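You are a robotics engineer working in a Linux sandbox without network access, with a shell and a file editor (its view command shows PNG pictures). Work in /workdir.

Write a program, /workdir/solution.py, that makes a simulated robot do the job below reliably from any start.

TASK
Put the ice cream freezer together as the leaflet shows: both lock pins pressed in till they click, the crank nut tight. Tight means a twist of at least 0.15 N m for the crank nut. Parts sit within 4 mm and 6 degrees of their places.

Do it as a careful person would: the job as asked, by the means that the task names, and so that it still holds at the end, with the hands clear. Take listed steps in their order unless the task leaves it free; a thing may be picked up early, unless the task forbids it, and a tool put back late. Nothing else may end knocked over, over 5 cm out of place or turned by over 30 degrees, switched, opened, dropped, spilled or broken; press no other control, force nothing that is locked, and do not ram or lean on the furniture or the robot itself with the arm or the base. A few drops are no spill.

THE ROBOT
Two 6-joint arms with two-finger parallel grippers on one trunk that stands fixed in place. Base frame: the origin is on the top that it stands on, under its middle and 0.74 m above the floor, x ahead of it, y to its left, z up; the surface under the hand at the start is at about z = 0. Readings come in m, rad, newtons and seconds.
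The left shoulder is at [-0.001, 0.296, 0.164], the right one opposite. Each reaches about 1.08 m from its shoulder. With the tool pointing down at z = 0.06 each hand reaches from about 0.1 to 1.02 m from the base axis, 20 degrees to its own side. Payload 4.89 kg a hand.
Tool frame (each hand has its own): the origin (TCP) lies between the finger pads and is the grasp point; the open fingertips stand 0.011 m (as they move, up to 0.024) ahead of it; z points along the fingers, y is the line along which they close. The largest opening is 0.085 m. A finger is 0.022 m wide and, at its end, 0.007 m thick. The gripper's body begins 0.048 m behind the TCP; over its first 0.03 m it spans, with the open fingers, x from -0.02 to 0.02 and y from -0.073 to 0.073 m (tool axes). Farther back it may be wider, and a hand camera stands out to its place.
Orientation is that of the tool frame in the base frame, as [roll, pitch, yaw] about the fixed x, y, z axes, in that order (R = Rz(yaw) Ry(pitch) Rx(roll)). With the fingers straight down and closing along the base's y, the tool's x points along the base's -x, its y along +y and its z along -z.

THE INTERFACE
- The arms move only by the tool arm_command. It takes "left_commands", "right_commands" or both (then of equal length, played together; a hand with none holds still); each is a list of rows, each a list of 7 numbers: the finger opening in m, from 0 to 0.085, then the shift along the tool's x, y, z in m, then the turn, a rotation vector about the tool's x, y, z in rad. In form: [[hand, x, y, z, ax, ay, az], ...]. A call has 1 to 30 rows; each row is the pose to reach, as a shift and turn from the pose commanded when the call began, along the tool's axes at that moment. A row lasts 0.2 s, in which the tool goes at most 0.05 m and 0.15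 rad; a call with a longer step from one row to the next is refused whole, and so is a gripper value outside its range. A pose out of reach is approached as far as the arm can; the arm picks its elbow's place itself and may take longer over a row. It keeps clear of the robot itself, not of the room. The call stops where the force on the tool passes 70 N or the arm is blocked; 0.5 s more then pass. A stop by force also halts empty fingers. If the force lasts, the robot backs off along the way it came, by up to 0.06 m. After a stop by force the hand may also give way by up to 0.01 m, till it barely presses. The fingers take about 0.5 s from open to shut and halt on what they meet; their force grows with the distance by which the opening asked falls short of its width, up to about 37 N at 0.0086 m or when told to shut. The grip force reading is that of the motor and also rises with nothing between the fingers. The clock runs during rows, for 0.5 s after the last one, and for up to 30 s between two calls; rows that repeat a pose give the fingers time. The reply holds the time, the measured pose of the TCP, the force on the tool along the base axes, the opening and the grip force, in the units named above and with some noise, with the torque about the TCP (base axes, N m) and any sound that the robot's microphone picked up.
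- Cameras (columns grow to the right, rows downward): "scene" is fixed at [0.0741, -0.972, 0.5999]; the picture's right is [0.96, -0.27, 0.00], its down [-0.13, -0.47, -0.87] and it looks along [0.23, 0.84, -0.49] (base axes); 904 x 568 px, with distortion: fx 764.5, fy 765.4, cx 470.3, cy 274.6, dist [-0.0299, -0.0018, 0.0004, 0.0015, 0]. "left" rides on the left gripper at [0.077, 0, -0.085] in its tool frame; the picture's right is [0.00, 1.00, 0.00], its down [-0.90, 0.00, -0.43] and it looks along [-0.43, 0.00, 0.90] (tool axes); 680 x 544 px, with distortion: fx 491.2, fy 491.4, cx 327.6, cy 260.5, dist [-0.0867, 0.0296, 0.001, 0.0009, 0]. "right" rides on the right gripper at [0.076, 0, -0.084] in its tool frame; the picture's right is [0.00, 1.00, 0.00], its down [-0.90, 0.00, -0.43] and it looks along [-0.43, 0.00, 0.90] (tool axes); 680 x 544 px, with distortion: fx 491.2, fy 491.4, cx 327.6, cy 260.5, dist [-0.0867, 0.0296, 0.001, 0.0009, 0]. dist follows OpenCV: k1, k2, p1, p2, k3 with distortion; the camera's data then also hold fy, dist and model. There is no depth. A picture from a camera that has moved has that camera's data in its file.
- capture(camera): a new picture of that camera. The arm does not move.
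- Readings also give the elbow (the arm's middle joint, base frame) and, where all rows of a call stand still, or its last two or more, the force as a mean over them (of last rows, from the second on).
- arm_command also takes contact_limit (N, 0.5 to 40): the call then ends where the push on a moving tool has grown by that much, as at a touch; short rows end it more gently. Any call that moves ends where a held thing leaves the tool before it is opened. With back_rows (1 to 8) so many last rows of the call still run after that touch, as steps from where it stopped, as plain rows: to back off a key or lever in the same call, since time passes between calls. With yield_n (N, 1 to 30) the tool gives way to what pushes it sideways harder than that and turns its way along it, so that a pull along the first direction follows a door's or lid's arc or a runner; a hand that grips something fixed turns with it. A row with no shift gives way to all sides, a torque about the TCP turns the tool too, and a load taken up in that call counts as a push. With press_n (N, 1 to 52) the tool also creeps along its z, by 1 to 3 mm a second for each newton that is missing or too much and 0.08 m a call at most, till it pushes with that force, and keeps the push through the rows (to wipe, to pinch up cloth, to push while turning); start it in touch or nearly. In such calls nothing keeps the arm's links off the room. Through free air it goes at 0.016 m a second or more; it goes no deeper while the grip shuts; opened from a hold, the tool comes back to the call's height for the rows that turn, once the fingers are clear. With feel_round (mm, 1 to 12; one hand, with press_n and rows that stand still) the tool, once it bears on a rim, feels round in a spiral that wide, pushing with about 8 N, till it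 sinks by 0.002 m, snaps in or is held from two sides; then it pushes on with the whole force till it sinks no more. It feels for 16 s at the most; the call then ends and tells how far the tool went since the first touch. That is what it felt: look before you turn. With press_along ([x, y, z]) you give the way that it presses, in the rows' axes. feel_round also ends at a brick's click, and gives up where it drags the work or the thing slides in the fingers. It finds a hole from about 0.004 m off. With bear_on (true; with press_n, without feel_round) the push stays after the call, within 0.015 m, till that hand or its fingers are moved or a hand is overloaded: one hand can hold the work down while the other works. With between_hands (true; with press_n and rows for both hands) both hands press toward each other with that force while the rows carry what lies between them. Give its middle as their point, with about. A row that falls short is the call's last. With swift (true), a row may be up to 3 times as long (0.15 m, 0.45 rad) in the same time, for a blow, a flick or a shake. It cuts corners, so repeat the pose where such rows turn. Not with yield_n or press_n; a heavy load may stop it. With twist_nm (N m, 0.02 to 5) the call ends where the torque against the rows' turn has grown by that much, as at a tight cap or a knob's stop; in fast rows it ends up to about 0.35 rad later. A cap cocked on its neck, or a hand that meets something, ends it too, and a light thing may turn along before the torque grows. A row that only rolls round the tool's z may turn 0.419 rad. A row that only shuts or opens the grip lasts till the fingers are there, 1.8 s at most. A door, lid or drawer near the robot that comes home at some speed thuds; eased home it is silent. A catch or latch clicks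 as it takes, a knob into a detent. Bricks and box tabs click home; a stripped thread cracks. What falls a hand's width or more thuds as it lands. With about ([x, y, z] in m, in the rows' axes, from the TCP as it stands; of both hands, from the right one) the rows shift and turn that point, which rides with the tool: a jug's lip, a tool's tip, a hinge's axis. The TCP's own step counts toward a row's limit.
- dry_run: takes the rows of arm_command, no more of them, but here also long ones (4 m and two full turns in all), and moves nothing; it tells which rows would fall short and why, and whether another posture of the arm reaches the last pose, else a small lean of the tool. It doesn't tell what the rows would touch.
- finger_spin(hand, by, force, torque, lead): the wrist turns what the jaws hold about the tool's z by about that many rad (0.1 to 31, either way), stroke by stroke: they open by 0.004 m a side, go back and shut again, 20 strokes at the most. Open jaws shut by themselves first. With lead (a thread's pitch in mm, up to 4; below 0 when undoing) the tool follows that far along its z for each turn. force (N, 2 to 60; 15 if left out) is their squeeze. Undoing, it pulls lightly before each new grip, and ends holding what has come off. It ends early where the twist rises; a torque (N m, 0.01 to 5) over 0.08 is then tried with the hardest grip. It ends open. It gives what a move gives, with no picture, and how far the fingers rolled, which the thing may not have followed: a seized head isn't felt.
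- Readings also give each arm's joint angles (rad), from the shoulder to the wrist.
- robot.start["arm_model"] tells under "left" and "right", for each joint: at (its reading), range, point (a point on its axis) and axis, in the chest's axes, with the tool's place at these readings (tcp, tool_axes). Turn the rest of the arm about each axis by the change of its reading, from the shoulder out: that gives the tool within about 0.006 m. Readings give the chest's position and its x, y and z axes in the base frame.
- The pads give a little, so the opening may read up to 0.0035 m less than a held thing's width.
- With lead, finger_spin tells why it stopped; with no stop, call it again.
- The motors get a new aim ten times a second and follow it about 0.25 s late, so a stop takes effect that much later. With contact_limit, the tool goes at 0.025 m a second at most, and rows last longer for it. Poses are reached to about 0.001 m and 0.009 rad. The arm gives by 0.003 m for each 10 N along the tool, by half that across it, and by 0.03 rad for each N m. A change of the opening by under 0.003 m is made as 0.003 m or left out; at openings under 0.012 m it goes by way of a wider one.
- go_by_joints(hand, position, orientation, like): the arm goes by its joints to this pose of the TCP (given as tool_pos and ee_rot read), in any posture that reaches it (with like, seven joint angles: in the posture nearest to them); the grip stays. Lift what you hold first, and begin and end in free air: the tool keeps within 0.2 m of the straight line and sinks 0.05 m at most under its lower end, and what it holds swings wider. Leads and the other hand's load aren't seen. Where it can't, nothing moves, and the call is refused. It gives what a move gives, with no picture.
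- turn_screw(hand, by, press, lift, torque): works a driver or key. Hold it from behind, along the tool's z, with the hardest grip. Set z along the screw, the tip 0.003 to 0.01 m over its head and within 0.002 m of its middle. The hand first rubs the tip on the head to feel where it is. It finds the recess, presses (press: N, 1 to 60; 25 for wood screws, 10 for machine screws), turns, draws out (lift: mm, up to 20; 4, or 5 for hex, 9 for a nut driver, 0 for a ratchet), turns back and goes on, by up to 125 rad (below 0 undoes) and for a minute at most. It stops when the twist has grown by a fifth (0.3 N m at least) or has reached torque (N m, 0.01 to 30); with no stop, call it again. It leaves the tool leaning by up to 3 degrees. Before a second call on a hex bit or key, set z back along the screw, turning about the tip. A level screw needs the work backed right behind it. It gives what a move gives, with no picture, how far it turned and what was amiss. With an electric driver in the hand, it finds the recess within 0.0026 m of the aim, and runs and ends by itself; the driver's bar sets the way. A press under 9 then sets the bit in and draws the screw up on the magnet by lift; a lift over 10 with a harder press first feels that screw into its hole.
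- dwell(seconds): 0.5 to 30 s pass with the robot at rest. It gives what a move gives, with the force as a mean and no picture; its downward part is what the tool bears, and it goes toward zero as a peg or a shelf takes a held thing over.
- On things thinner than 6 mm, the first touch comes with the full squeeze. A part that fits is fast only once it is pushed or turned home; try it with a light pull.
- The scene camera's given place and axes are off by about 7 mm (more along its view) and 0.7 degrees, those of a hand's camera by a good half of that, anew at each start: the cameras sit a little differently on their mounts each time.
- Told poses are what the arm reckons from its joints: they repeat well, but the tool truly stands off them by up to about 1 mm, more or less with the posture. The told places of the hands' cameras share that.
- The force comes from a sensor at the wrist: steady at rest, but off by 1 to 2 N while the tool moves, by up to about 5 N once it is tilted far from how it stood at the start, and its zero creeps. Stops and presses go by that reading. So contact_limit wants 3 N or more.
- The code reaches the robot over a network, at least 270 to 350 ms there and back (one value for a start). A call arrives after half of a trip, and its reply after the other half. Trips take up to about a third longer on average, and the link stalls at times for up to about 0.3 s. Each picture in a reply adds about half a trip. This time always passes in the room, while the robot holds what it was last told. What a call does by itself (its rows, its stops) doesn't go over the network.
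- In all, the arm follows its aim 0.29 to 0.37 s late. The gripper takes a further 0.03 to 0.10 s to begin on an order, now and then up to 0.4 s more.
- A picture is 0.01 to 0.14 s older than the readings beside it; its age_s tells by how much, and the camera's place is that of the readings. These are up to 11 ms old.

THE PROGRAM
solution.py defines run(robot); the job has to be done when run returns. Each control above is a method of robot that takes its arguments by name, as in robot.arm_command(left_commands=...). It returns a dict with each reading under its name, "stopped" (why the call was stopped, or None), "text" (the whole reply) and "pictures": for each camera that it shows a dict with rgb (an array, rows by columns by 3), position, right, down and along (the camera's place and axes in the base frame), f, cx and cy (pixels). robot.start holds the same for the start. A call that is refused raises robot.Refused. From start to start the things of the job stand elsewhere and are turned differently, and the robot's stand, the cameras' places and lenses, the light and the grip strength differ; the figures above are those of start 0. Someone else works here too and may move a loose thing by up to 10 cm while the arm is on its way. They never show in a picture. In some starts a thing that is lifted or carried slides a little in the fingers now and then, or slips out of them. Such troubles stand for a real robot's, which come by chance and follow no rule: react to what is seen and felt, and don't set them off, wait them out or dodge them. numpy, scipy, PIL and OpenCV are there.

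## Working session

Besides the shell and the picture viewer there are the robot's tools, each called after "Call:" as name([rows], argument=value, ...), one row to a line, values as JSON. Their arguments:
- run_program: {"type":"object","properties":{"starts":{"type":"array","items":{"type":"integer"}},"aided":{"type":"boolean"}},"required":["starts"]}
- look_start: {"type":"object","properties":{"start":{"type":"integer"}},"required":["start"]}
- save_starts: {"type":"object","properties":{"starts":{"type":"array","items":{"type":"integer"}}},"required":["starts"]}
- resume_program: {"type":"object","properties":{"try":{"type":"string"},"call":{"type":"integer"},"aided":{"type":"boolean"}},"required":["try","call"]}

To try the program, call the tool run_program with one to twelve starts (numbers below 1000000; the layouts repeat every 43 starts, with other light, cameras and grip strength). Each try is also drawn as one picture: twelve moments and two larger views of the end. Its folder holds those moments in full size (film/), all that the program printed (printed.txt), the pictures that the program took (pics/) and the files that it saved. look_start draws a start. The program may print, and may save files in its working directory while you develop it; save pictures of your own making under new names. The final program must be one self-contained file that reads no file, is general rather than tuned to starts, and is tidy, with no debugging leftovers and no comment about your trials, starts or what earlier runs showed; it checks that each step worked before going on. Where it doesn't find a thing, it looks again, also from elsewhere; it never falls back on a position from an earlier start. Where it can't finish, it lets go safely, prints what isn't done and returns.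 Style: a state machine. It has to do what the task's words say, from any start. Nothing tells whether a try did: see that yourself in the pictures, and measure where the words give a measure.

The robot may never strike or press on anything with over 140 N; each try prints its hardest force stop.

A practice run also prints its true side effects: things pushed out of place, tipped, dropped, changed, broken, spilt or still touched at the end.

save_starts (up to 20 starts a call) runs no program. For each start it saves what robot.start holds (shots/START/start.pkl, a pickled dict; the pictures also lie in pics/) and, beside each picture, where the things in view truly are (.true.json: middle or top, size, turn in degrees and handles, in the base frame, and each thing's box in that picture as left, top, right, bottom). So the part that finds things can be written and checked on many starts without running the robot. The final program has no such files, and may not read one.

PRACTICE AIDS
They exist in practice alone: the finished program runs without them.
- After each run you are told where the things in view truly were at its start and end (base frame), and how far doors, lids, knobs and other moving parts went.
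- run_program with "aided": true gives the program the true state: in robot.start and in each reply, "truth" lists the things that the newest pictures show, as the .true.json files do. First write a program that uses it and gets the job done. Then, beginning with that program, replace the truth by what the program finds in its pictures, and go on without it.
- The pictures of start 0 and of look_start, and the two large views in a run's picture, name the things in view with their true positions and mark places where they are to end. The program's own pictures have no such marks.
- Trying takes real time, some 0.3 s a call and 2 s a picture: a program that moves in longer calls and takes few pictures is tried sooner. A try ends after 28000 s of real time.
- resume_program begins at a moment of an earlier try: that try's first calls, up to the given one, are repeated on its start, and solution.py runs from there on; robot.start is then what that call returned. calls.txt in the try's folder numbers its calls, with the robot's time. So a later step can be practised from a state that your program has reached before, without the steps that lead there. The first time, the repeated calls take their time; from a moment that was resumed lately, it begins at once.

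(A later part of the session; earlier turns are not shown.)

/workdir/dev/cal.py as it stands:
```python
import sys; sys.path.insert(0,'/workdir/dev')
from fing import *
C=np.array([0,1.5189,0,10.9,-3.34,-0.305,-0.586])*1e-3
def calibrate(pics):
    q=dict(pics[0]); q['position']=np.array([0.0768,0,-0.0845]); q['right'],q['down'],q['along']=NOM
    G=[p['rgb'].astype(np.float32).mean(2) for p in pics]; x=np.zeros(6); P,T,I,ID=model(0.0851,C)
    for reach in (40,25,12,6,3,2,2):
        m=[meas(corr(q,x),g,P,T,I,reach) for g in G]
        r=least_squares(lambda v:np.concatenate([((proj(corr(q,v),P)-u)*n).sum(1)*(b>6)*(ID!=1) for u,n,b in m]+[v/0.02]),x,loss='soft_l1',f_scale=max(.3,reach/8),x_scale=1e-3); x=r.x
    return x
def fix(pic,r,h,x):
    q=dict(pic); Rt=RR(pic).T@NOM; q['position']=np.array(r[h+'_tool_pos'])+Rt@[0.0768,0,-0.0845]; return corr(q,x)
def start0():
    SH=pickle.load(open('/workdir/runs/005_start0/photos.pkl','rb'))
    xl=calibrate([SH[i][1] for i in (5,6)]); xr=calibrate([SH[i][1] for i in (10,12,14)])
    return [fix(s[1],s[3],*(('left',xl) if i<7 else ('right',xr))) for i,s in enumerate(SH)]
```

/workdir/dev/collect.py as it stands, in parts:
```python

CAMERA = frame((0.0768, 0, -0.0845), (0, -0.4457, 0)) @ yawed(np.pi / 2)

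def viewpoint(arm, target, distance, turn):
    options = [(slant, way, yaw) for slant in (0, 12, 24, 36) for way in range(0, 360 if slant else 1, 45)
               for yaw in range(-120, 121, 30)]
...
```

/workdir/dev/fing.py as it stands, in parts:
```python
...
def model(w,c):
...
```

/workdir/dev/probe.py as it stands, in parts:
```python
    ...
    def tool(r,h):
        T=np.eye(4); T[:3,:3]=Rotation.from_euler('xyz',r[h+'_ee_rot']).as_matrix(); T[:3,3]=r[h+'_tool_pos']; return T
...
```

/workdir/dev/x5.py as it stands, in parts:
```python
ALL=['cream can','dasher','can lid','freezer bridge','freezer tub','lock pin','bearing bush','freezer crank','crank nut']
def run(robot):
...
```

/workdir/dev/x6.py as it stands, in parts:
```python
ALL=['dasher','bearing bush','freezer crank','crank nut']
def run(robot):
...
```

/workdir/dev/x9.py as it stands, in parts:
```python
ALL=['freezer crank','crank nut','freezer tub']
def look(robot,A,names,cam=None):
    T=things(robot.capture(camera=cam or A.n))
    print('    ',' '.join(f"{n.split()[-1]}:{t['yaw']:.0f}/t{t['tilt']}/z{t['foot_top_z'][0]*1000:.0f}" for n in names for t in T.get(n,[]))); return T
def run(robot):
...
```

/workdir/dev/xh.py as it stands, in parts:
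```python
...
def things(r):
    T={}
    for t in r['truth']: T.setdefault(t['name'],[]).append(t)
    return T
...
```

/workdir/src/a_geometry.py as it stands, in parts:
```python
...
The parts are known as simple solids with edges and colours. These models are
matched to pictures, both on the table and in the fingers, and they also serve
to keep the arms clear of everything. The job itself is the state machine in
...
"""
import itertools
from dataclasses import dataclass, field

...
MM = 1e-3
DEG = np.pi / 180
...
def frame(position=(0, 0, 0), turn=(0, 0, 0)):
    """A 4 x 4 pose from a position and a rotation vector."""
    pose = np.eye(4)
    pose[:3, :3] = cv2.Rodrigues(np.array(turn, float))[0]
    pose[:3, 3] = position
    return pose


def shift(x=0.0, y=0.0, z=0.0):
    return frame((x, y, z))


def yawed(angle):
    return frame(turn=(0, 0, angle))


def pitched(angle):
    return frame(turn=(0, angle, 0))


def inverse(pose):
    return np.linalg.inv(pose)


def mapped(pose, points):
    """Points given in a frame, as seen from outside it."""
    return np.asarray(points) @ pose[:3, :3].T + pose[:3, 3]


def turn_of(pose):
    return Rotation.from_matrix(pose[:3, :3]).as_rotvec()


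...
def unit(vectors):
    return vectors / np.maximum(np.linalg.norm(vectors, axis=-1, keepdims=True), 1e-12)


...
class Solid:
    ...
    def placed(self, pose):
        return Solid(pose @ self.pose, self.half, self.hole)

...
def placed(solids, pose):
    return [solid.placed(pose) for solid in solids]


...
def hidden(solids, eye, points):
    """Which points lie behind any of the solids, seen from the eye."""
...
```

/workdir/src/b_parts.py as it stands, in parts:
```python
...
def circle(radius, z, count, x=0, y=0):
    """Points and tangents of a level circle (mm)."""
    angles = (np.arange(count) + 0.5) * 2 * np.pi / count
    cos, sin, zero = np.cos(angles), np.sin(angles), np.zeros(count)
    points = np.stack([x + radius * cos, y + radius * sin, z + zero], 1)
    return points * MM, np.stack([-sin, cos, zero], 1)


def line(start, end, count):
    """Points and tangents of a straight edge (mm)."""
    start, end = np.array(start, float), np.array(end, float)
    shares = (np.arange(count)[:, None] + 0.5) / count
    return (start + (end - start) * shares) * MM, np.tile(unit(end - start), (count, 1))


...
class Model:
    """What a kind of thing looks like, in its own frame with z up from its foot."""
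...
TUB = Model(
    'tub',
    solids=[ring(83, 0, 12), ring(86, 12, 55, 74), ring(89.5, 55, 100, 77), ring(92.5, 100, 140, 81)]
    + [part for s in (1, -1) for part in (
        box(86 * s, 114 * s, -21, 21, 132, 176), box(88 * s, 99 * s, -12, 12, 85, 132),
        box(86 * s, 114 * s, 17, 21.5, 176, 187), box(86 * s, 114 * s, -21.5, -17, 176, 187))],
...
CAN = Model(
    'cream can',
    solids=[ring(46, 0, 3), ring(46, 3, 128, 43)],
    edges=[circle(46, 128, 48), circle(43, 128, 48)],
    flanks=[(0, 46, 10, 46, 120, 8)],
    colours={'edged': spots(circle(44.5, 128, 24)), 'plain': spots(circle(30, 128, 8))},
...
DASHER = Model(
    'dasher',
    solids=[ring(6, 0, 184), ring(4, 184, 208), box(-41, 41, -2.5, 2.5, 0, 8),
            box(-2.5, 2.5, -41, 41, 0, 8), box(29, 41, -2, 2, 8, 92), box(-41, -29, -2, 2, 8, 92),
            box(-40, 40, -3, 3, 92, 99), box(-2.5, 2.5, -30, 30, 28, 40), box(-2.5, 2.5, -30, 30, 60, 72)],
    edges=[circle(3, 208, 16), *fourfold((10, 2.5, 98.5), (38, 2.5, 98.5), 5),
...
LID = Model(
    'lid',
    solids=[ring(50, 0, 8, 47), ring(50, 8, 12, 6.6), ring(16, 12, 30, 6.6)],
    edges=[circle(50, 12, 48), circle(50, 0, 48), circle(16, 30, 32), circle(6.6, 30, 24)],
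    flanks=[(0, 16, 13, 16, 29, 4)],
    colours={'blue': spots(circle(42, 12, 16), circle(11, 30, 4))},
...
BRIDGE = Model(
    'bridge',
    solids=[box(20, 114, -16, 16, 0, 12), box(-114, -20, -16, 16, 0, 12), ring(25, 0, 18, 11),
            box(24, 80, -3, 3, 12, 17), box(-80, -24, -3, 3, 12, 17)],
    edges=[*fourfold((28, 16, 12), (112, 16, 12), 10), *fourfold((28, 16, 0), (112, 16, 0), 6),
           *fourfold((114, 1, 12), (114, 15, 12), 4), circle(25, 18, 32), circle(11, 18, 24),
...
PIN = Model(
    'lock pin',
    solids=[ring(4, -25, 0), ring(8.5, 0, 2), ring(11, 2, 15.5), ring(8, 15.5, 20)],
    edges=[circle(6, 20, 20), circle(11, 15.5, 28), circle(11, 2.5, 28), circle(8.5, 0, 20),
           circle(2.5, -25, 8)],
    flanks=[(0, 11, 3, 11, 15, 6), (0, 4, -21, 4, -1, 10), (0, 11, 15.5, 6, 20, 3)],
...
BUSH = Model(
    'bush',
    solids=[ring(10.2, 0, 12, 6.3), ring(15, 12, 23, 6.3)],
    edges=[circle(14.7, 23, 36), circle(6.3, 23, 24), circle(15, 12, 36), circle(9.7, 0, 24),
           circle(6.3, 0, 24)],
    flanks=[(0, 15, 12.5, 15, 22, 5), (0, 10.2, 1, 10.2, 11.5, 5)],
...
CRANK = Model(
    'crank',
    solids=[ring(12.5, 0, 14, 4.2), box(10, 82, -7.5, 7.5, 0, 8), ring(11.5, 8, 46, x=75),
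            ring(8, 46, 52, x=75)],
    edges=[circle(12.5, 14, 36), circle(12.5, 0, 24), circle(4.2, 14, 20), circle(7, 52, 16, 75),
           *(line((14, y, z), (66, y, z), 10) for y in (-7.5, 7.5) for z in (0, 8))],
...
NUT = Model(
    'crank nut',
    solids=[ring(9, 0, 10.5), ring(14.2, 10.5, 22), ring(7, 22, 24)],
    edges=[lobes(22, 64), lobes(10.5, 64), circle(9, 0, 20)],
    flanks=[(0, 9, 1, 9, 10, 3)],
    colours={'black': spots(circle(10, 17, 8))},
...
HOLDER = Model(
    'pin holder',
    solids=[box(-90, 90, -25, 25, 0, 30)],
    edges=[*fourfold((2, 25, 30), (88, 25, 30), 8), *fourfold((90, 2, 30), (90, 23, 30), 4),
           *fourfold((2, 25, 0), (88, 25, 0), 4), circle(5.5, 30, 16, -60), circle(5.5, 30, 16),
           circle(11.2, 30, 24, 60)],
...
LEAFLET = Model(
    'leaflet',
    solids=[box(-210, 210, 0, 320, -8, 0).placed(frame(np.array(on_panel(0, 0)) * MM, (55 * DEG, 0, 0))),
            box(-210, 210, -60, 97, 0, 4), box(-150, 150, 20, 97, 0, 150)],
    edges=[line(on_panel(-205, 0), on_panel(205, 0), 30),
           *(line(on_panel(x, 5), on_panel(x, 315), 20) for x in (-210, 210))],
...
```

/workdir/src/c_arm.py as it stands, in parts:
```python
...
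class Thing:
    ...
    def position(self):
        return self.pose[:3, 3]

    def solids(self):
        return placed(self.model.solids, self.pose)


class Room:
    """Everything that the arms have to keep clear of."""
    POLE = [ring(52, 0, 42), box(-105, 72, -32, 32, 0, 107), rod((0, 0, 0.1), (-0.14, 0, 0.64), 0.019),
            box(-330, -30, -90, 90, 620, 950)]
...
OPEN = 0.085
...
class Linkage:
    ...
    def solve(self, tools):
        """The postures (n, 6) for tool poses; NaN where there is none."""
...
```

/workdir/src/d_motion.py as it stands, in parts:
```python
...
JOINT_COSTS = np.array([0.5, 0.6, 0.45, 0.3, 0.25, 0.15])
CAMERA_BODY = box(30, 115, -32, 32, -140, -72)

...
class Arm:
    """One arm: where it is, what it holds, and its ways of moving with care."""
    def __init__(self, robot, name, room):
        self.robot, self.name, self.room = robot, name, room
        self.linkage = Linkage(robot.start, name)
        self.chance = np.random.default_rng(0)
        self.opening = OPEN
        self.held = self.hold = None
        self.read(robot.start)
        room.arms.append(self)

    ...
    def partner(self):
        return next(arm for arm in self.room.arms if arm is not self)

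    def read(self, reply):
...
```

View /workdir/dev/v.png

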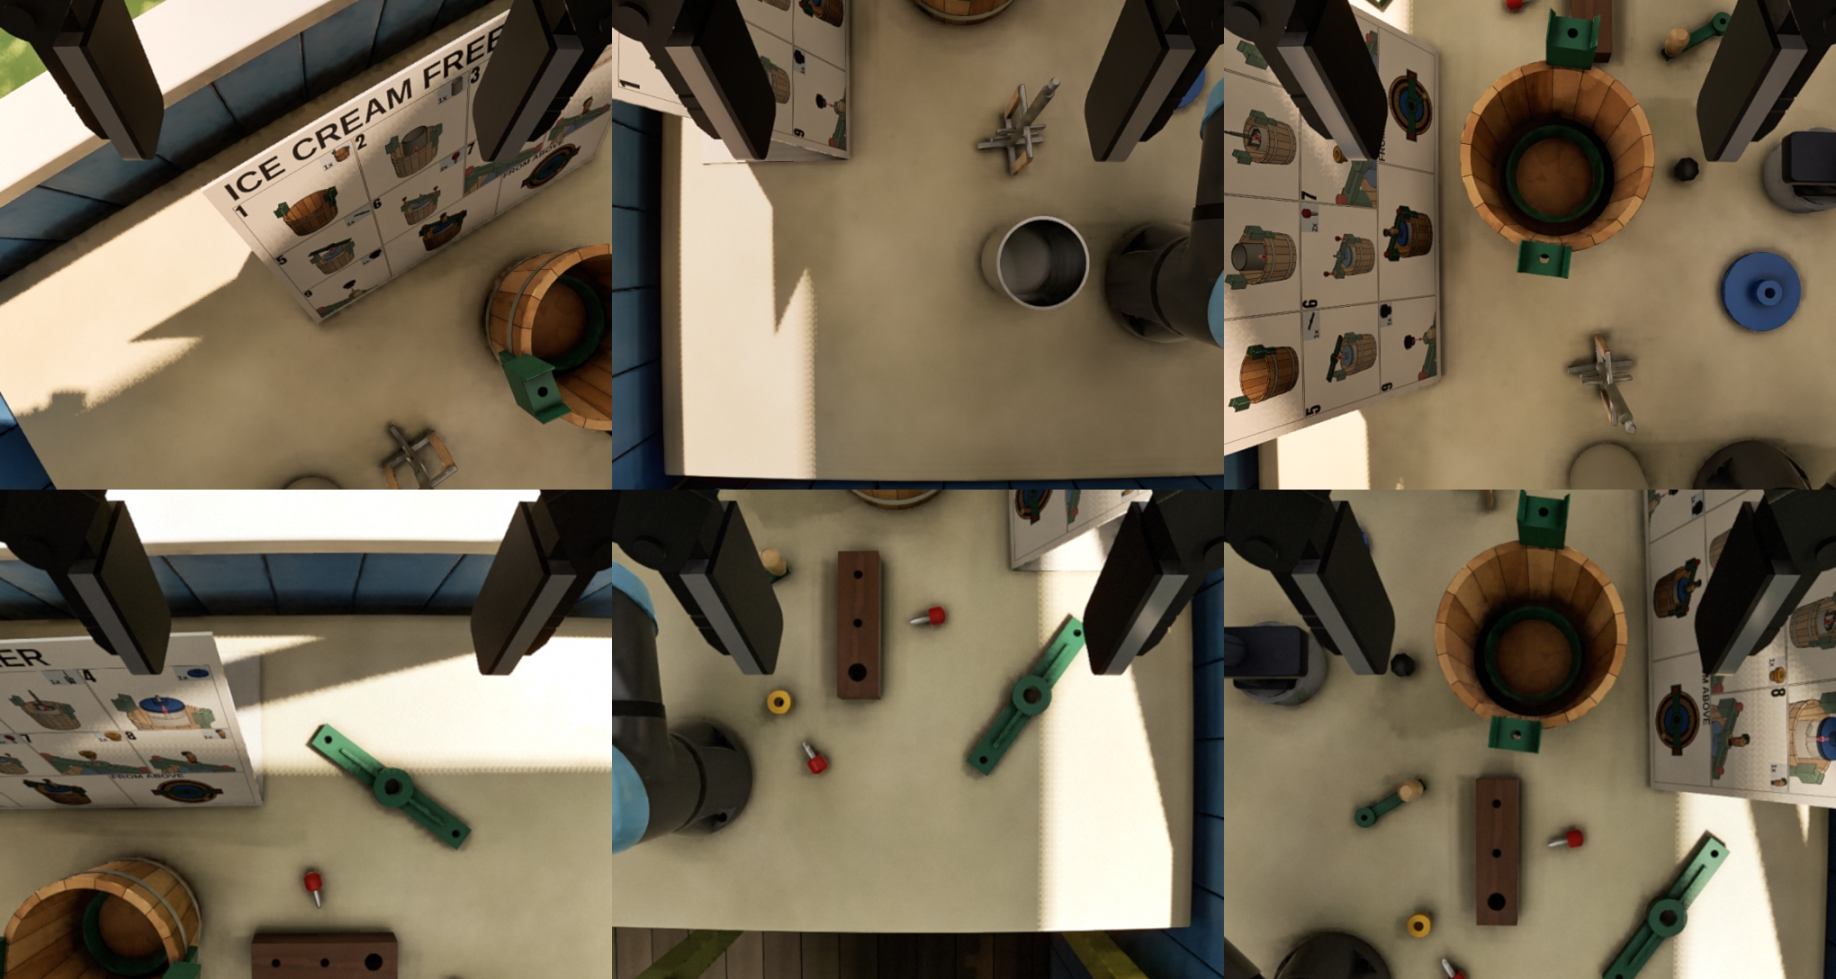

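```bash
cd /workdir && cat > src/e_vision.py <<'EOF'


# ------------------------------------------------------------------- pictures

CAMERA = frame((0.0768, 0, -0.0845), (0, -0.4457, 0)) @ yawed(np.pi / 2)


def sampled(image, pixels):
    """An image's values at pixel positions (n, m, 2)."""
    return cv2.remap(image, pixels.astype(np.float32), None, cv2.INTER_LINEAR, borderMode=cv2.BORDER_REPLICATE)


class View:
    """A picture of a hand camera, with where it was taken from."""

    def __init__(self, picture, arm):
        axes = np.stack([picture[axis] for axis in ('right', 'down', 'along')], 1)
        self.arm = arm
        self.tool = frame(arm.tool[:3, 3], Rotation.from_matrix(axes @ CAMERA[:3, :3].T).as_rotvec())
        self.lens = np.array([[picture['f'], 0, picture['cx']], [0, picture['fy'], picture['cy']], [0, 0, 1]])
        self.distortion = np.array(picture['dist'], float)
        self.image = picture['rgb'].astype(np.float32)
        self.size = np.array(self.image.shape[1::-1])
        self.robot = arm.solids(camera=False) + arm.partner.solids() + Room.POLE

    @property
    def pose(self):
        return self.tool @ self.arm.mount

    def project(self, points):
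        """The pixels of points, and which of them lie in the picture."""
        local = mapped(inverse(self.pose), points)
        x, y = np.moveaxis(local[..., :2] / np.maximum(local[..., 2:], 1e-3), -1, 0)
        k1, k2, p1, p2, k3 = self.distortion
        square = np.minimum(x * x + y * y, 2)
        radial = 1 + square * (k1 + square * (k2 + square * k3))
        pixels = np.stack([x * radial + 2 * p1 * x * y + p2 * (square + 2 * x * x),
                           y * radial + 2 * p2 * x * y + p1 * (square + 2 * y * y)], -1)
        pixels = pixels * self.lens.diagonal()[:2] + self.lens[:2, 2]
        return pixels, (local[..., 2] > 0.02) & ((pixels > 3) & (pixels < self.size - 4)).all(-1)

    def shows(self, points, solids):
        """Which points are in the picture and behind neither the robot nor these solids."""
        inside = self.project(points)[1]
        if inside.any():
            inside[inside] = ~hidden(self.robot + solids, self.pose[:3, 3], points[inside])
        return inside

    def edges_across(self, pixels, tangents, reach):
        """Offsets (n, 5) along the normals of the clearest edges within reach, and how clear they are."""
        normals = tangents[:, ::-1] * (1, -1)
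        offsets = np.arange(-np.ceil(reach) - 2, np.ceil(reach) + 2.1, 0.5)
        across = pixels[:, None] + normals[:, None] * offsets[:, None]
        profile = np.mean([sampled(self.image, across + tangents[:, None] * t) for t in (-1.5, 0, 1.5)], 0)
        slope = np.linalg.norm(ndimage.gaussian_filter1d(profile, 1.4, axis=1, order=1), axis=2)
        contrast = slope / (ndimage.gaussian_filter1d(profile.mean(2), 3, axis=1) + 30)
        before, here, after = slope[:, 2:-4], slope[:, 3:-3], slope[:, 4:-2]
        peaks = np.where((here > before) & (here >= after), contrast[:, 3:-3], 0)
        exact = offsets[3:-3] + 0.25 * (before - after) / np.minimum(before + after - 2 * here, -1e-6)
        best = np.argsort(-peaks, 1)[:, :5]
        peaks = np.take_along_axis(peaks, best, 1) ** 2
        return np.take_along_axis(exact, best, 1), peaks / (peaks + 0.04 ** 2)


# -------------------------------------------------------------- matching edges

def freedom(across, up, tilt, spin):
    """How far a thing may be off (mm, degrees), as spreads of its six small motions."""
    return np.diag([across * MM, across * MM, up * MM, tilt * DEG, tilt * DEG, spin * DEG])


def edge_evidence(things, views, others, pivot, spread, widest):
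    """For the visible edge points: how they move with the things, and the edges found near them."""
    solids = others + [solid for thing in things for solid in thing.solids()]
    found = []
    for view in views:
        outlines = [thing.outline(view.pose[:3, 3]) for thing in things]
        points, tangents = (np.vstack(part) for part in zip(*outlines))
        seen = view.shows(points, solids)
        if seen.sum() < 6:
            continue
        points, tangents = points[seen], tangents[seen]
        pixels = view.project(points)[0]
        along = unit(view.project(points + 1e-4 * tangents)[0] - pixels)
        motions = spread[:3].T + np.cross(spread[3:].T, (points - pivot)[:, None])
        moves = (view.project(points[:, None] + 0.01 * motions)[0] - pixels[:, None]) / 0.01
        rates = (moves * (along[:, ::-1] * (1, -1))[:, None]).sum(2)
        reach = np.clip(2.5 * np.linalg.norm(rates, axis=1).max() * widest, 3, 45)
        found.append((rates, *view.edges_across(pixels, along, reach)))
    return [np.vstack(part) for part in zip(*found)]


def agreement(steps, rates, offsets, clearness, tolerance):
    """How well each found edge agrees with its edge point after each of some steps."""
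    misses = offsets - (steps @ rates.T)[..., None]
    return clearness * np.exp(-0.5 * np.minimum(misses / tolerance, 8) ** 2 * (misses > -8 * tolerance)
                              - 32 * (misses <= -8 * tolerance))


@dataclass
class Match:
    share: float = 0.0   # of the visible edge points, how many lie on an edge
    count: int = 0       # how many are visible

    @property
    def merit(self):
        return (self.share - 0.3) * self.count


def fit(things, views, others, spread, blur=1.0):
    """Move things as one body, within the spread, till their edges lie on those in the pictures."""
    chance = np.random.default_rng(0)
    pivot, gone, match = things[0].position.copy(), np.zeros(spread.shape[1]), Match()
    for widest in (1, 0.3, 0):
        evidence = edge_evidence(things, views, others, pivot, spread, widest)
        if not evidence:
            return Match()
        rates, offsets, _ = evidence
        coarse = max(np.linalg.norm(rates, axis=1).mean() * widest / 3, 1.3 * blur)
        steps = chance.normal(size=(300 if widest else 1, len(gone))) * widest
        steps[0] = 0
        steps = steps[np.argsort(-agreement(steps, *evidence, coarse).max(2).sum(1))[:10]]
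        for tolerance in np.geomspace(coarse, 0.8 * blur, 8):
            weights = agreement(steps, *evidence, tolerance)
            weights /= (weights.sum(2, keepdims=True) + 0.15) * max(tolerance, 1) ** 2
            normal = (rates.T * weights.sum(2)[:, None]) @ rates + np.eye(len(gone))
            steps = np.linalg.solve(normal, ((weights * offsets).sum(2) @ rates - gone)[..., None])[..., 0]
        scores = agreement(steps, *evidence, blur).max(2).sum(1)
        best = np.argmax(scores - ((steps + gone) ** 2).sum(1))
        motion = spread @ steps[best]
        for thing in things:
            thing.pose = frame(pivot + motion[:3], motion[3:]) @ frame(-pivot) @ thing.pose
        pivot, gone = pivot + motion[:3], gone + steps[best]
        match = Match(scores[best] / len(rates), len(rates))
    return match


def calibrate(arm, views):
    """Find where a hand's camera really sits, from where its open fingers appear."""
    view = copy.copy(views[0])
    view.image, view.robot = np.mean([other.image for other in views], 0), []
    fingers = Thing(FINGERS, view.tool.copy())
    eye = view.pose
    match = fit([fingers], [view], [], np.kron(np.eye(2), eye[:3, :3]) @ freedom(2.5, 6, 0.5, 0.5))
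    arm.mount = inverse(fingers.pose) @ eye
    return match
EOF
python - <<'EOF'
s=open('/workdir/src/e_vision.py').read()
s=s.replace('''    return clearness * np.exp(-0.5 * np.minimum(misses / tolerance, 8) ** 2 * (misses > -8 * tolerance)
                              - 32 * (misses <= -8 * tolerance))''','''    return clearness * np.exp(-0.5 * np.minimum((misses / tolerance) ** 2, 50))''')
s=s.replace("CAMERA = frame((0.0768, 0, -0.0845), (0, -0.4457, 0)) @ yawed(np.pi / 2)\n\n\n","")
open('/workdir/src/e_vision.py','w').write(s)
s=open('/workdir/src/d_motion.py').read()
s=s.replace("CAMERA_BODY = box","CAMERA = frame((0.0768, 0, -0.0845), (0, -0.4457, 0)) @ yawed(np.pi / 2)\nCAMERA_BODY = box")
s=s.replace("        self.opening = OPEN\n","        self.mount = CAMERA\n        self.opening = OPEN\n")
open('/workdir/src/d_motion.py','w').write(s)
s=open('/workdir/src/a_geometry.py').read()
s=s.replace("import itertools\n","import copy\nimport itertools\n")
open('/workdir/src/a_geometry.py','w').write(s)
s=open('/workdir/src/c_arm.py').read()
s=s.replace('''        return placed(self.model.solids, self.pose)
''','''        return placed(self.model.solids, self.pose)

    def outline(self, eye):
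        points, tangents = self.model.outline(mapped(inverse(self.pose), eye))
        return mapped(self.pose, points), tangents @ self.pose[:3, :3].T
''')
open('/workdir/src/c_arm.py','w').write(s)
s=open('/workdir/src/b_parts.py').read()
s=s.rstrip()+'''

FINGERS = Model(
    'open fingers',
    solids=[],
    edges=[edge for y in (-42.55, 42.55) for edge in (
        line((10.9, y * 1.035, 7.86), (10.9, y, 7.86), 4), line((8, y, 11.2), (-8, y, 11.2), 10),
        line((-10.9, y, 6), (-10.9, y, -23), 16))],
    colours={})
'''
open('/workdir/src/b_parts.py','w').write(s)
EOF
cat > dev/data.py <<'EOF'
import sys,time,glob; sys.path.insert(0,'/workdir/dev')
from fake import *
from grid import grid
from truth import truth
np.set_printoptions(precision=2,suppress=True,linewidth=160)
NAMES={'freezer tub':TUB,'cream can':CAN,'dasher':DASHER,'can lid':LID,'freezer bridge':BRIDGE,'bearing bush':BUSH,'lock pin':PIN,'freezer crank':CRANK,'crank nut':NUT,'leaflet':LEAFLET,'pin holder':HOLDER}
MID={TUB:93.5,CAN:64,DASHER:104,LID:15,BRIDGE:9,BUSH:11.5,PIN:-2.5,CRANK:26,NUT:12,LEAFLET:133,HOLDER:15}
def true_thing(t):
    m=NAMES[t['name']]; yaw=t['yaw']*DEG; tilt=t['tilt']*DEG
    if m is PIN and tilt>1: yaw+=np.pi
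    if m is BUSH and 1<tilt<2: yaw+=np.pi
    P=shift(*t['centre'])@yawed(yaw)@pitched(tilt)@shift(-.0373*(m is CRANK),0,-MID[m]*MM)
    if t['tilt']==0: P[2,3]=t['foot_top_z'][0]
    return Thing(m,P)
def uniq(ts):
    out=[]
    for t in ts:
        if t['name'] in NAMES and not any(o['name']==t['name'] and np.linalg.norm(np.subtract(o['centre'],t['centre']))<.004 for o in out): out.append(t)
    return out
SETS={int(f.split('start')[1].split('/')[0]):f for f in sorted(glob.glob('/workdir/runs/*/survey.pkl')) if '/023_' not in f}
class Rb: pass
def load(n,cal=True):
    out,st,tr=pickle.load(open(SETS[n],'rb')); rb=Rb(); rb.start=st; room=Room(); A={h:Arm(rb,h,room) for h in('left','right')}
    first={h:View(st['pictures'][h],A[h]) for h in A}; views=[]
    for h,pic,r in out:
        for a in A.values(): a.read(r)
        views.append(View(pic,A[h]))
    ms=[calibrate(a,[v for v in views if v.arm is a]+[first[h]]) for h,a in A.items()] if cal else None
    return room,views,[true_thing(t) for t in uniq(tr)],ms,(out,st)
def draw(view,things,others=(),k=1,col=(0,0,255),im=None):
    if im is None: im=cv2.resize(view.image[...,::-1].astype(np.uint8),None,fx=k,fy=k,interpolation=cv2.INTER_CUBIC)
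    sol=list(others)+[s for t in things for s in t.solids()]
    for t in things:
        p,_=t.outline(view.pose[:3,3]); p=p[view.shows(p,sol)]
        for u in view.project(p)[0]: cv2.circle(im,tuple(((u+.5)*k-.5).round().astype(int)),1,col,-1)
    return im
EOF
cat > /tmp/t.py <<'EOF'
import sys; sys.path.insert(0,'/workdir/dev')
from data import *
import cal
for n in sorted(SETS):
    t=time.time(); room,views,tt,ms,(out,st)=load(n); t=time.time()-t
    for a,m in zip(room.arms,ms):
        pics=[o[1] for o in out if o[0]==a.name]; x=cal.calibrate(pics); o=[o for o in out if o[0]==a.name][0]; q=cal.fix(o[1],o[2],a.name,x)
        v=[v for v in views if v.arm is a][0]; P=np.eye(4); P[:3,:3]=np.stack([q['right'],q['down'],q['along']],1); P[:3,3]=q['position']
        d=inverse(v.pose)@P; e=inverse(CAMERA)@a.mount
        print(n,a.name[0],round(m.share,2),'mount',e[:3,3]/MM,turn_of(e)/DEG,'vs old',d[:3,3]/MM,turn_of(d)/DEG)
EOF
python /tmp/t.py
```

```text
0 l 0.98 mount [ 0.2709 -2.252  -4.2617] [-0.2301 -0.1367  0.3568] vs old [ 0.2205 -0.3766  0.0781] [-0.2038 -0.0838  0.041 ]
0 r 0.98 mount [-0.6686 -0.1195 -9.5188] [-0.06    0.6332 -0.0071] vs old [-0.6883  0.1023 -0.0967] [ 0.0423  0.2644 -0.0963]
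1 l 0.98 mount [ 2.2763 -0.7728 -5.2485] [ 0.0071 -0.0402  0.0195] vs old [ 0.0675  0.113  -0.0983] [ 0.0459 -0.0328  0.0055]
1 r 0.98 mount [-0.775  -1.4274 -0.225 ] [-0.1223  0.0914 -0.23  ] vs old [-0.1354 -0.1518  0.0219] [-0.0948  0.0538 -0.0234]
2 l 0.97 mount [-0.2048 -4.9038  0.677 ] [-0.1536  0.0949 -0.2619] vs old [-0.1581 -0.3601  0.0712] [-0.2078  0.0651 -0.0273]
2 r 0.98 mount [1.1592 2.527  6.1507] [-0.0937  0.2595 -0.2399] vs old [-0.2253  0.0116 -0.0713] [-0.0026  0.1009 -0.022 ]
4 l 0.97 mount [-1.8008 -1.6863  0.3866] [ 0.0424 -0.0435  0.073 ] vs old [ 0.0552  0.3018 -0.185 ] [ 0.1587 -0.0213  0.003 ]
4 r 0.99 mount [1.4227 3.0464 2.596 ] [0.0595 0.2105 0.3254] vs old [-0.1235  0.1726 -0.1237] [ 0.086   0.0502 -0.0115]
6 l 0.98 mount [ 1.3302 -3.0967 -5.0462] [0.1239 0.0461 0.1105] vs old [ 0.0331  0.3866 -0.19  ] [ 0.1899 -0.0163 -0.0055]
6 r 0.98 mount [-2.0067  1.3899  4.4257] [-0.3602  0.0203  0.0001] vs old [-0.0484 -0.5344  0.1561] [-0.3157  0.0205 -0.0117]
9 l 0.97 mount [-2.9505 -0.9485  0.2504] [-0.0108 -0.3605 -0.0105] vs old [ 0.2864 -0.0188 -0.0698] [-0.0181 -0.1135  0.0452]
9 r 0.98 mount [3.355  2.3915 4.3348] [-0.0346  0.0213 -0.0017] vs old [-0.0141  0.0863 -0.0765] [ 0.0347  0.0069 -0.0001]
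14 l 0.97 mount [-0.0523 -3.7593  2.7287] [ 0.0935  0.1316 -0.3255] vs old [-0.4075  0.3251 -0.2215] [ 0.1781  0.1678 -0.0631]
14 r 0.98 mount [ 0.9215  1.5179 -1.0403] [-0.0798  0.1364 -0.0381] vs old [-0.0129 -0.1044 -0.0395] [-0.0618  0.0053 -0.0023]
17 l 0.97 mount [-3.0745 -1.3065 -9.0538] [-0.0516  0.2388 -0.0607] vs old [-0.3642  0.0841 -0.0644] [ 0.0275  0.1386 -0.0459]
17 r 0.98 mount [-1.4366  1.3697 -0.4139] [0.1018 0.2534 0.28  ] vs old [-0.107   0.2168 -0.1272] [ 0.1027  0.0462 -0.007 ]
19 l 0.98 mount [0.1348 2.3184 2.4031] [ 0.1234 -0.0458 -0.0018] vs old [ 0.0366  0.1423 -0.1163] [ 0.0718 -0.0158  0.006 ]
19 r 0.98 mount [ 1.2999  2.0609 -1.8892] [-0.0447  0.108   0.1393] vs old [-0.0866 -0.111  -0.0239] [-0.0679  0.0347 -0.0082]
20 l 0.98 mount [-5.0241 -0.1022  6.2184] [-0.0649  0.0156  0.415 ] vs old [-0.024  -0.0252 -0.0573] [-0.0328  0.0129 -0.0099]
20 r 0.98 mount [-3.9595 -0.5337  3.166 ] [-0.2145 -0.2766 -0.2378] vs old [ 0.1547 -0.2048  0.0048] [-0.1189 -0.0633  0.0257]
23 l 0.97 mount [ 2.384   2.9146 -2.7774] [ 0.1335 -0.1309 -0.3378] vs old [-0.0232  0.4675 -0.2332] [ 0.2401  0.0107 -0.0137]
23 r 0.99 mount [-0.6348  2.4652 -9.4409] [0.0391 0.3728 0.391 ] vs old [-0.1755  0.2616 -0.1599] [ 0.1147  0.0736 -0.0115]
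24 l 0.98 mount [-0.9306 -0.2134  0.4843] [-0.0724 -0.0805 -0.0225] vs old [ 0.0239 -0.1644 -0.0206] [-0.095  -0.006   0.0068]
24 r 0.98 mount [-1.5659  3.4144 -2.8556] [ 0.1305 -0.0141 -0.2508] vs old [-0.1156  0.3399 -0.163 ] [ 0.17    0.0421 -0.0194]
```

```bash
cd /workdir && python - <<'EOF'
s=open('/workdir/src/e_vision.py').read()
s=s.replace("max(tolerance, 1) ** 2","max(tolerance, blur) ** 2").replace("@ freedom(2.5, 6, 0.5, 0.5))","@ freedom(2.5, 6, 0.5, 0.5), 0.35)")
s=s.replace("best = np.argmax(scores - ((steps + gone) ** 2).sum(1))","best = np.argmax(scores - 0.5 * ((steps + gone) ** 2).sum(1))")
open('/workdir/src/e_vision.py','w').write(s)
EOF
python /tmp/t.py | awk '{print $1,$2,$3,$(NF-3),$(NF-2),$(NF-1),$NF}' | tr '\n' ';' | cut -c1-1500; echo
cat > /tmp/t2.py <<'EOF'
import sys; sys.path.insert(0,'/workdir/dev')
from data import *
import collections
R=collections.defaultdict(list); C=collections.defaultdict(list)
for n in sorted(SETS):
    room,views,tt,ms,_=load(n)
    for t in tt:
        P=t.pose.copy(); others=[s for o in tt if o is not t for s in o.solids()]; t0=time.time()
        m=fit([t],views,others,freedom(4,1,0.01,4 if t.model.period else .01),1.3)
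        R[t.model.name].append([*(t.pose-P)[:3,3]/MM,turn_of(t.pose@inverse(P))[2]/DEG,m.share,m.count,time.time()-t0])
        for v in views:
            L=np.log(cv2.GaussianBlur(v.image,(0,0),1)+8); T=np.median(L[::4,::4].reshape(-1,3),0); L-=T
            for c,p in t.model.colours.items():
                p=mapped(t.pose,p); p=p[v.shows(p,others)]
                if len(p):
                    x=sampled(L,v.project(p)[0][None])[0]; C[t.model.name,c]+=list(np.c_[x[:,0]-x[:,1],x[:,2]-x[:,1],x.mean(1)])
for k,v in R.items(): v=np.array(v); print(f'{k:10}',len(v),'mean',v.mean(0).round(2),'sd',v.std(0)[:4].round(1),'minshare',v[:,4].min().round(2))
for k,v in C.items(): print(k,*[np.percentile(np.array(v)[:,i],[3,15,50,85,97]).round(2).tolist() for i in range(3)])
EOF
python /tmp/t2.py
```

```text
0 l 0.96 [ 0.0071 0.0023 -0.0002];0 r 0.96 0.0852 0.0348 -0.015 ];1 l 0.96 [ 0.0308 -0.0067 -0.0051];1 r 0.96 0.0235 -0.0111 0.005 ];2 l 0.93 -0.0663] [-0.0186 0.0223 -0.0122];2 r 0.95 -0.1154] [0.071 0.0118 0.0139];4 l 0.94 [ 0.1153 -0.0107 -0.0015];4 r 0.96 [ 0.0482 0.0307 -0.0102];6 l 0.96 0.0418 -0.0132 -0.009 ];6 r 0.95 -0.0369] [-0.0307 0.0065 -0.0062];9 l 0.94 -0.0606] [-0.0108 -0.0147 0.0082];9 r 0.95 [ 0.0673 0.0172 -0.0039];14 l 0.92 [ 0.0598 0.0811 -0.0323];14 r 0.95 [ 0.012 -0.0398 0.0143];17 l 0.93 0.0632 0.0323 -0.007 ];17 r 0.95 0.0166 -0.0052 0.006 ];19 l 0.96 -0.0555] [-0.0219 0.0005 0.0003];19 r 0.96 -0.0485] [-0.0281 0.0236 -0.0068];20 l 0.94 [ 0.0247 0.0271 -0.0224];20 r 0.92 0.0515 -0.0274 0.015 ];23 l 0.94 [ 0.1321 0.0253 -0.0131];23 r 0.96 [ 0.0715 -0.0181 0.0104];24 l 0.95 -0.0562] [-0.0418 0.0187 -0.0017];24 r 0.96 [ 0.063 0.0142 -0.0034];

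tub        12 mean [ -0.19   0.25  -1.81   0.02   0.68 440.25   0.09] sd [0.3 0.8 0.8 0.4] minshare 0.6
cream can  12 mean [ -0.27   0.27  -0.71  -0.     0.78 301.83   0.05] sd [0.8 0.8 0.4 0. ] minshare 0.68
dasher     12 mean [ -0.2    0.42  -0.23  -0.15   0.68 234.92   0.05] sd [0.7 0.7 0.5 0.4] minshare 0.64
lid        12 mean [ -0.58   0.66  -0.29   0.     0.81 321.75   0.05] sd [0.4 0.9 0.8 0. ] minshare 0.76
bridge     12 mean [ -0.23  -0.04  -0.71  -0.11   0.81 451.42   0.07] sd [0.7 0.5 0.8 0.3] minshare 0.71
bush       12 mean [  0.38   1.12  -1.03  -0.     0.69 269.08   0.05] sd [2.6 2.1 1.5 0. ] minshare 0.44
lock pin   24 mean [  0.     0.19   0.01   0.     0.68 260.58   0.05] sd [0.8 0.6 0.6 0. ] minshare 0.55
crank nut  12 mean [ -0.12  -0.16  -0.05  -0.29   0.8  269.33   0.04] sd [0.6 0.7 0.7 0.6] minshare 0.74
leaflet    12 mean [ -1.31   1.57   1.11   0.12   0.67 141.75   0.05] sd [0.8 2.3 0.6 0.4] minshare 0.59
pin holder 11 mean [ -0.19   0.16  -0.49   0.01   0.87 341.45   0.07] sd [0.5 0.5 0.6 0.1] minshare 0.82
crank      12 mean [ -0.24   0.19  -0.11  -0.04   0.84 248.42   0.05] sd [0.6 0.6 0.8 0.4] minshare 0.76
('tub', 'wood') [-0.26, 0.17, 0.23, 0.27, 0.3] [-0.36, -0.31, -0.26, -0.21, -0.13] [-0.66, -0.31, -0.14, 0.02, 0.13]
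('tub', 'green') [-0.87, -0.78, -0.66, -0.36, -0.28] [-0.15, -0.12, -0.07, 0.01, 0.07] [-1.17, -0.99, -0.8, -0.4, -0.16]
('cream can', 'edged') [-0.11, -0.08, -0.06, -0.04, -0.03] [0.08, 0.12, 0.17, 0.21, 0.25] [-0.13, -0.01, 0.2, 0.44, 0.6]
('cream can', 'plain') [-0.13, -0.09, -0.06, -0.02, 0.01] [-0.03, 0.03, 0.1, 0.16, 0.24] [-2.14, -1.71, -1.09, -0.6, -0.35]
('dasher', 'edged') [-0.08, -0.06, -0.03, 0.0, 0.04] [-0.1, -0.03, 0.09, 0.15, 0.18] [-0.73, -0.56, -0.31, -0.01, 0.2]
('lid', 'blue') [-0.73, -0.63, -0.47, -0.28, -0.25] [0.45, 0.51, 0.65, 0.73, 0.77] [-0.73, -0.57, -0.38, -0.1, 0.02]
('bridge', 'green') [-0.8, -0.76, -0.66, -0.49, -0.33] [-0.14, -0.11, -0.08, -0.03, 0.01] [-1.13, -1.0, -0.84, -0.64, 0.11]
('bush', 'brass') [0.0, 0.09, 0.18, 0.27, 0.41] [-1.17, -0.93, -0.75, -0.47, -0.22] [-1.95, -1.08, -0.48, 0.02, 0.22]
('lock pin', 'red') [0.79, 1.03, 1.33, 1.52, 1.6] [-0.13, -0.06, 0.02, 0.1, 0.14] [-1.47, -1.29, -1.0, -0.64, -0.39]
('crank nut', 'black') [-0.11, -0.06, -0.03, -0.0, 0.02] [0.03, 0.1, 0.15, 0.19, 0.23] [-1.91, -1.78, -1.38, -0.98, -0.73]
('pin holder', 'brown') [0.19, 0.24, 0.28, 0.32, 0.35] [-0.21, -0.16, -0.1, -0.03, 0.01] [-0.97, -0.85, -0.73, -0.58, -0.44]
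('crank', 'green') [-0.76, -0.64, -0.43, -0.35, -0.27] [-0.14, -0.09, -0.03, 0.02, 0.04] [-1.09, -0.9, -0.62, -0.46, -0.37]
('crank', 'beech') [0.04, 0.06, 0.08, 0.12, 0.13] [-0.17, -0.14, -0.1, -0.07, -0.04] [-0.06, -0.01, 0.09, 0.16, 0.2]
```

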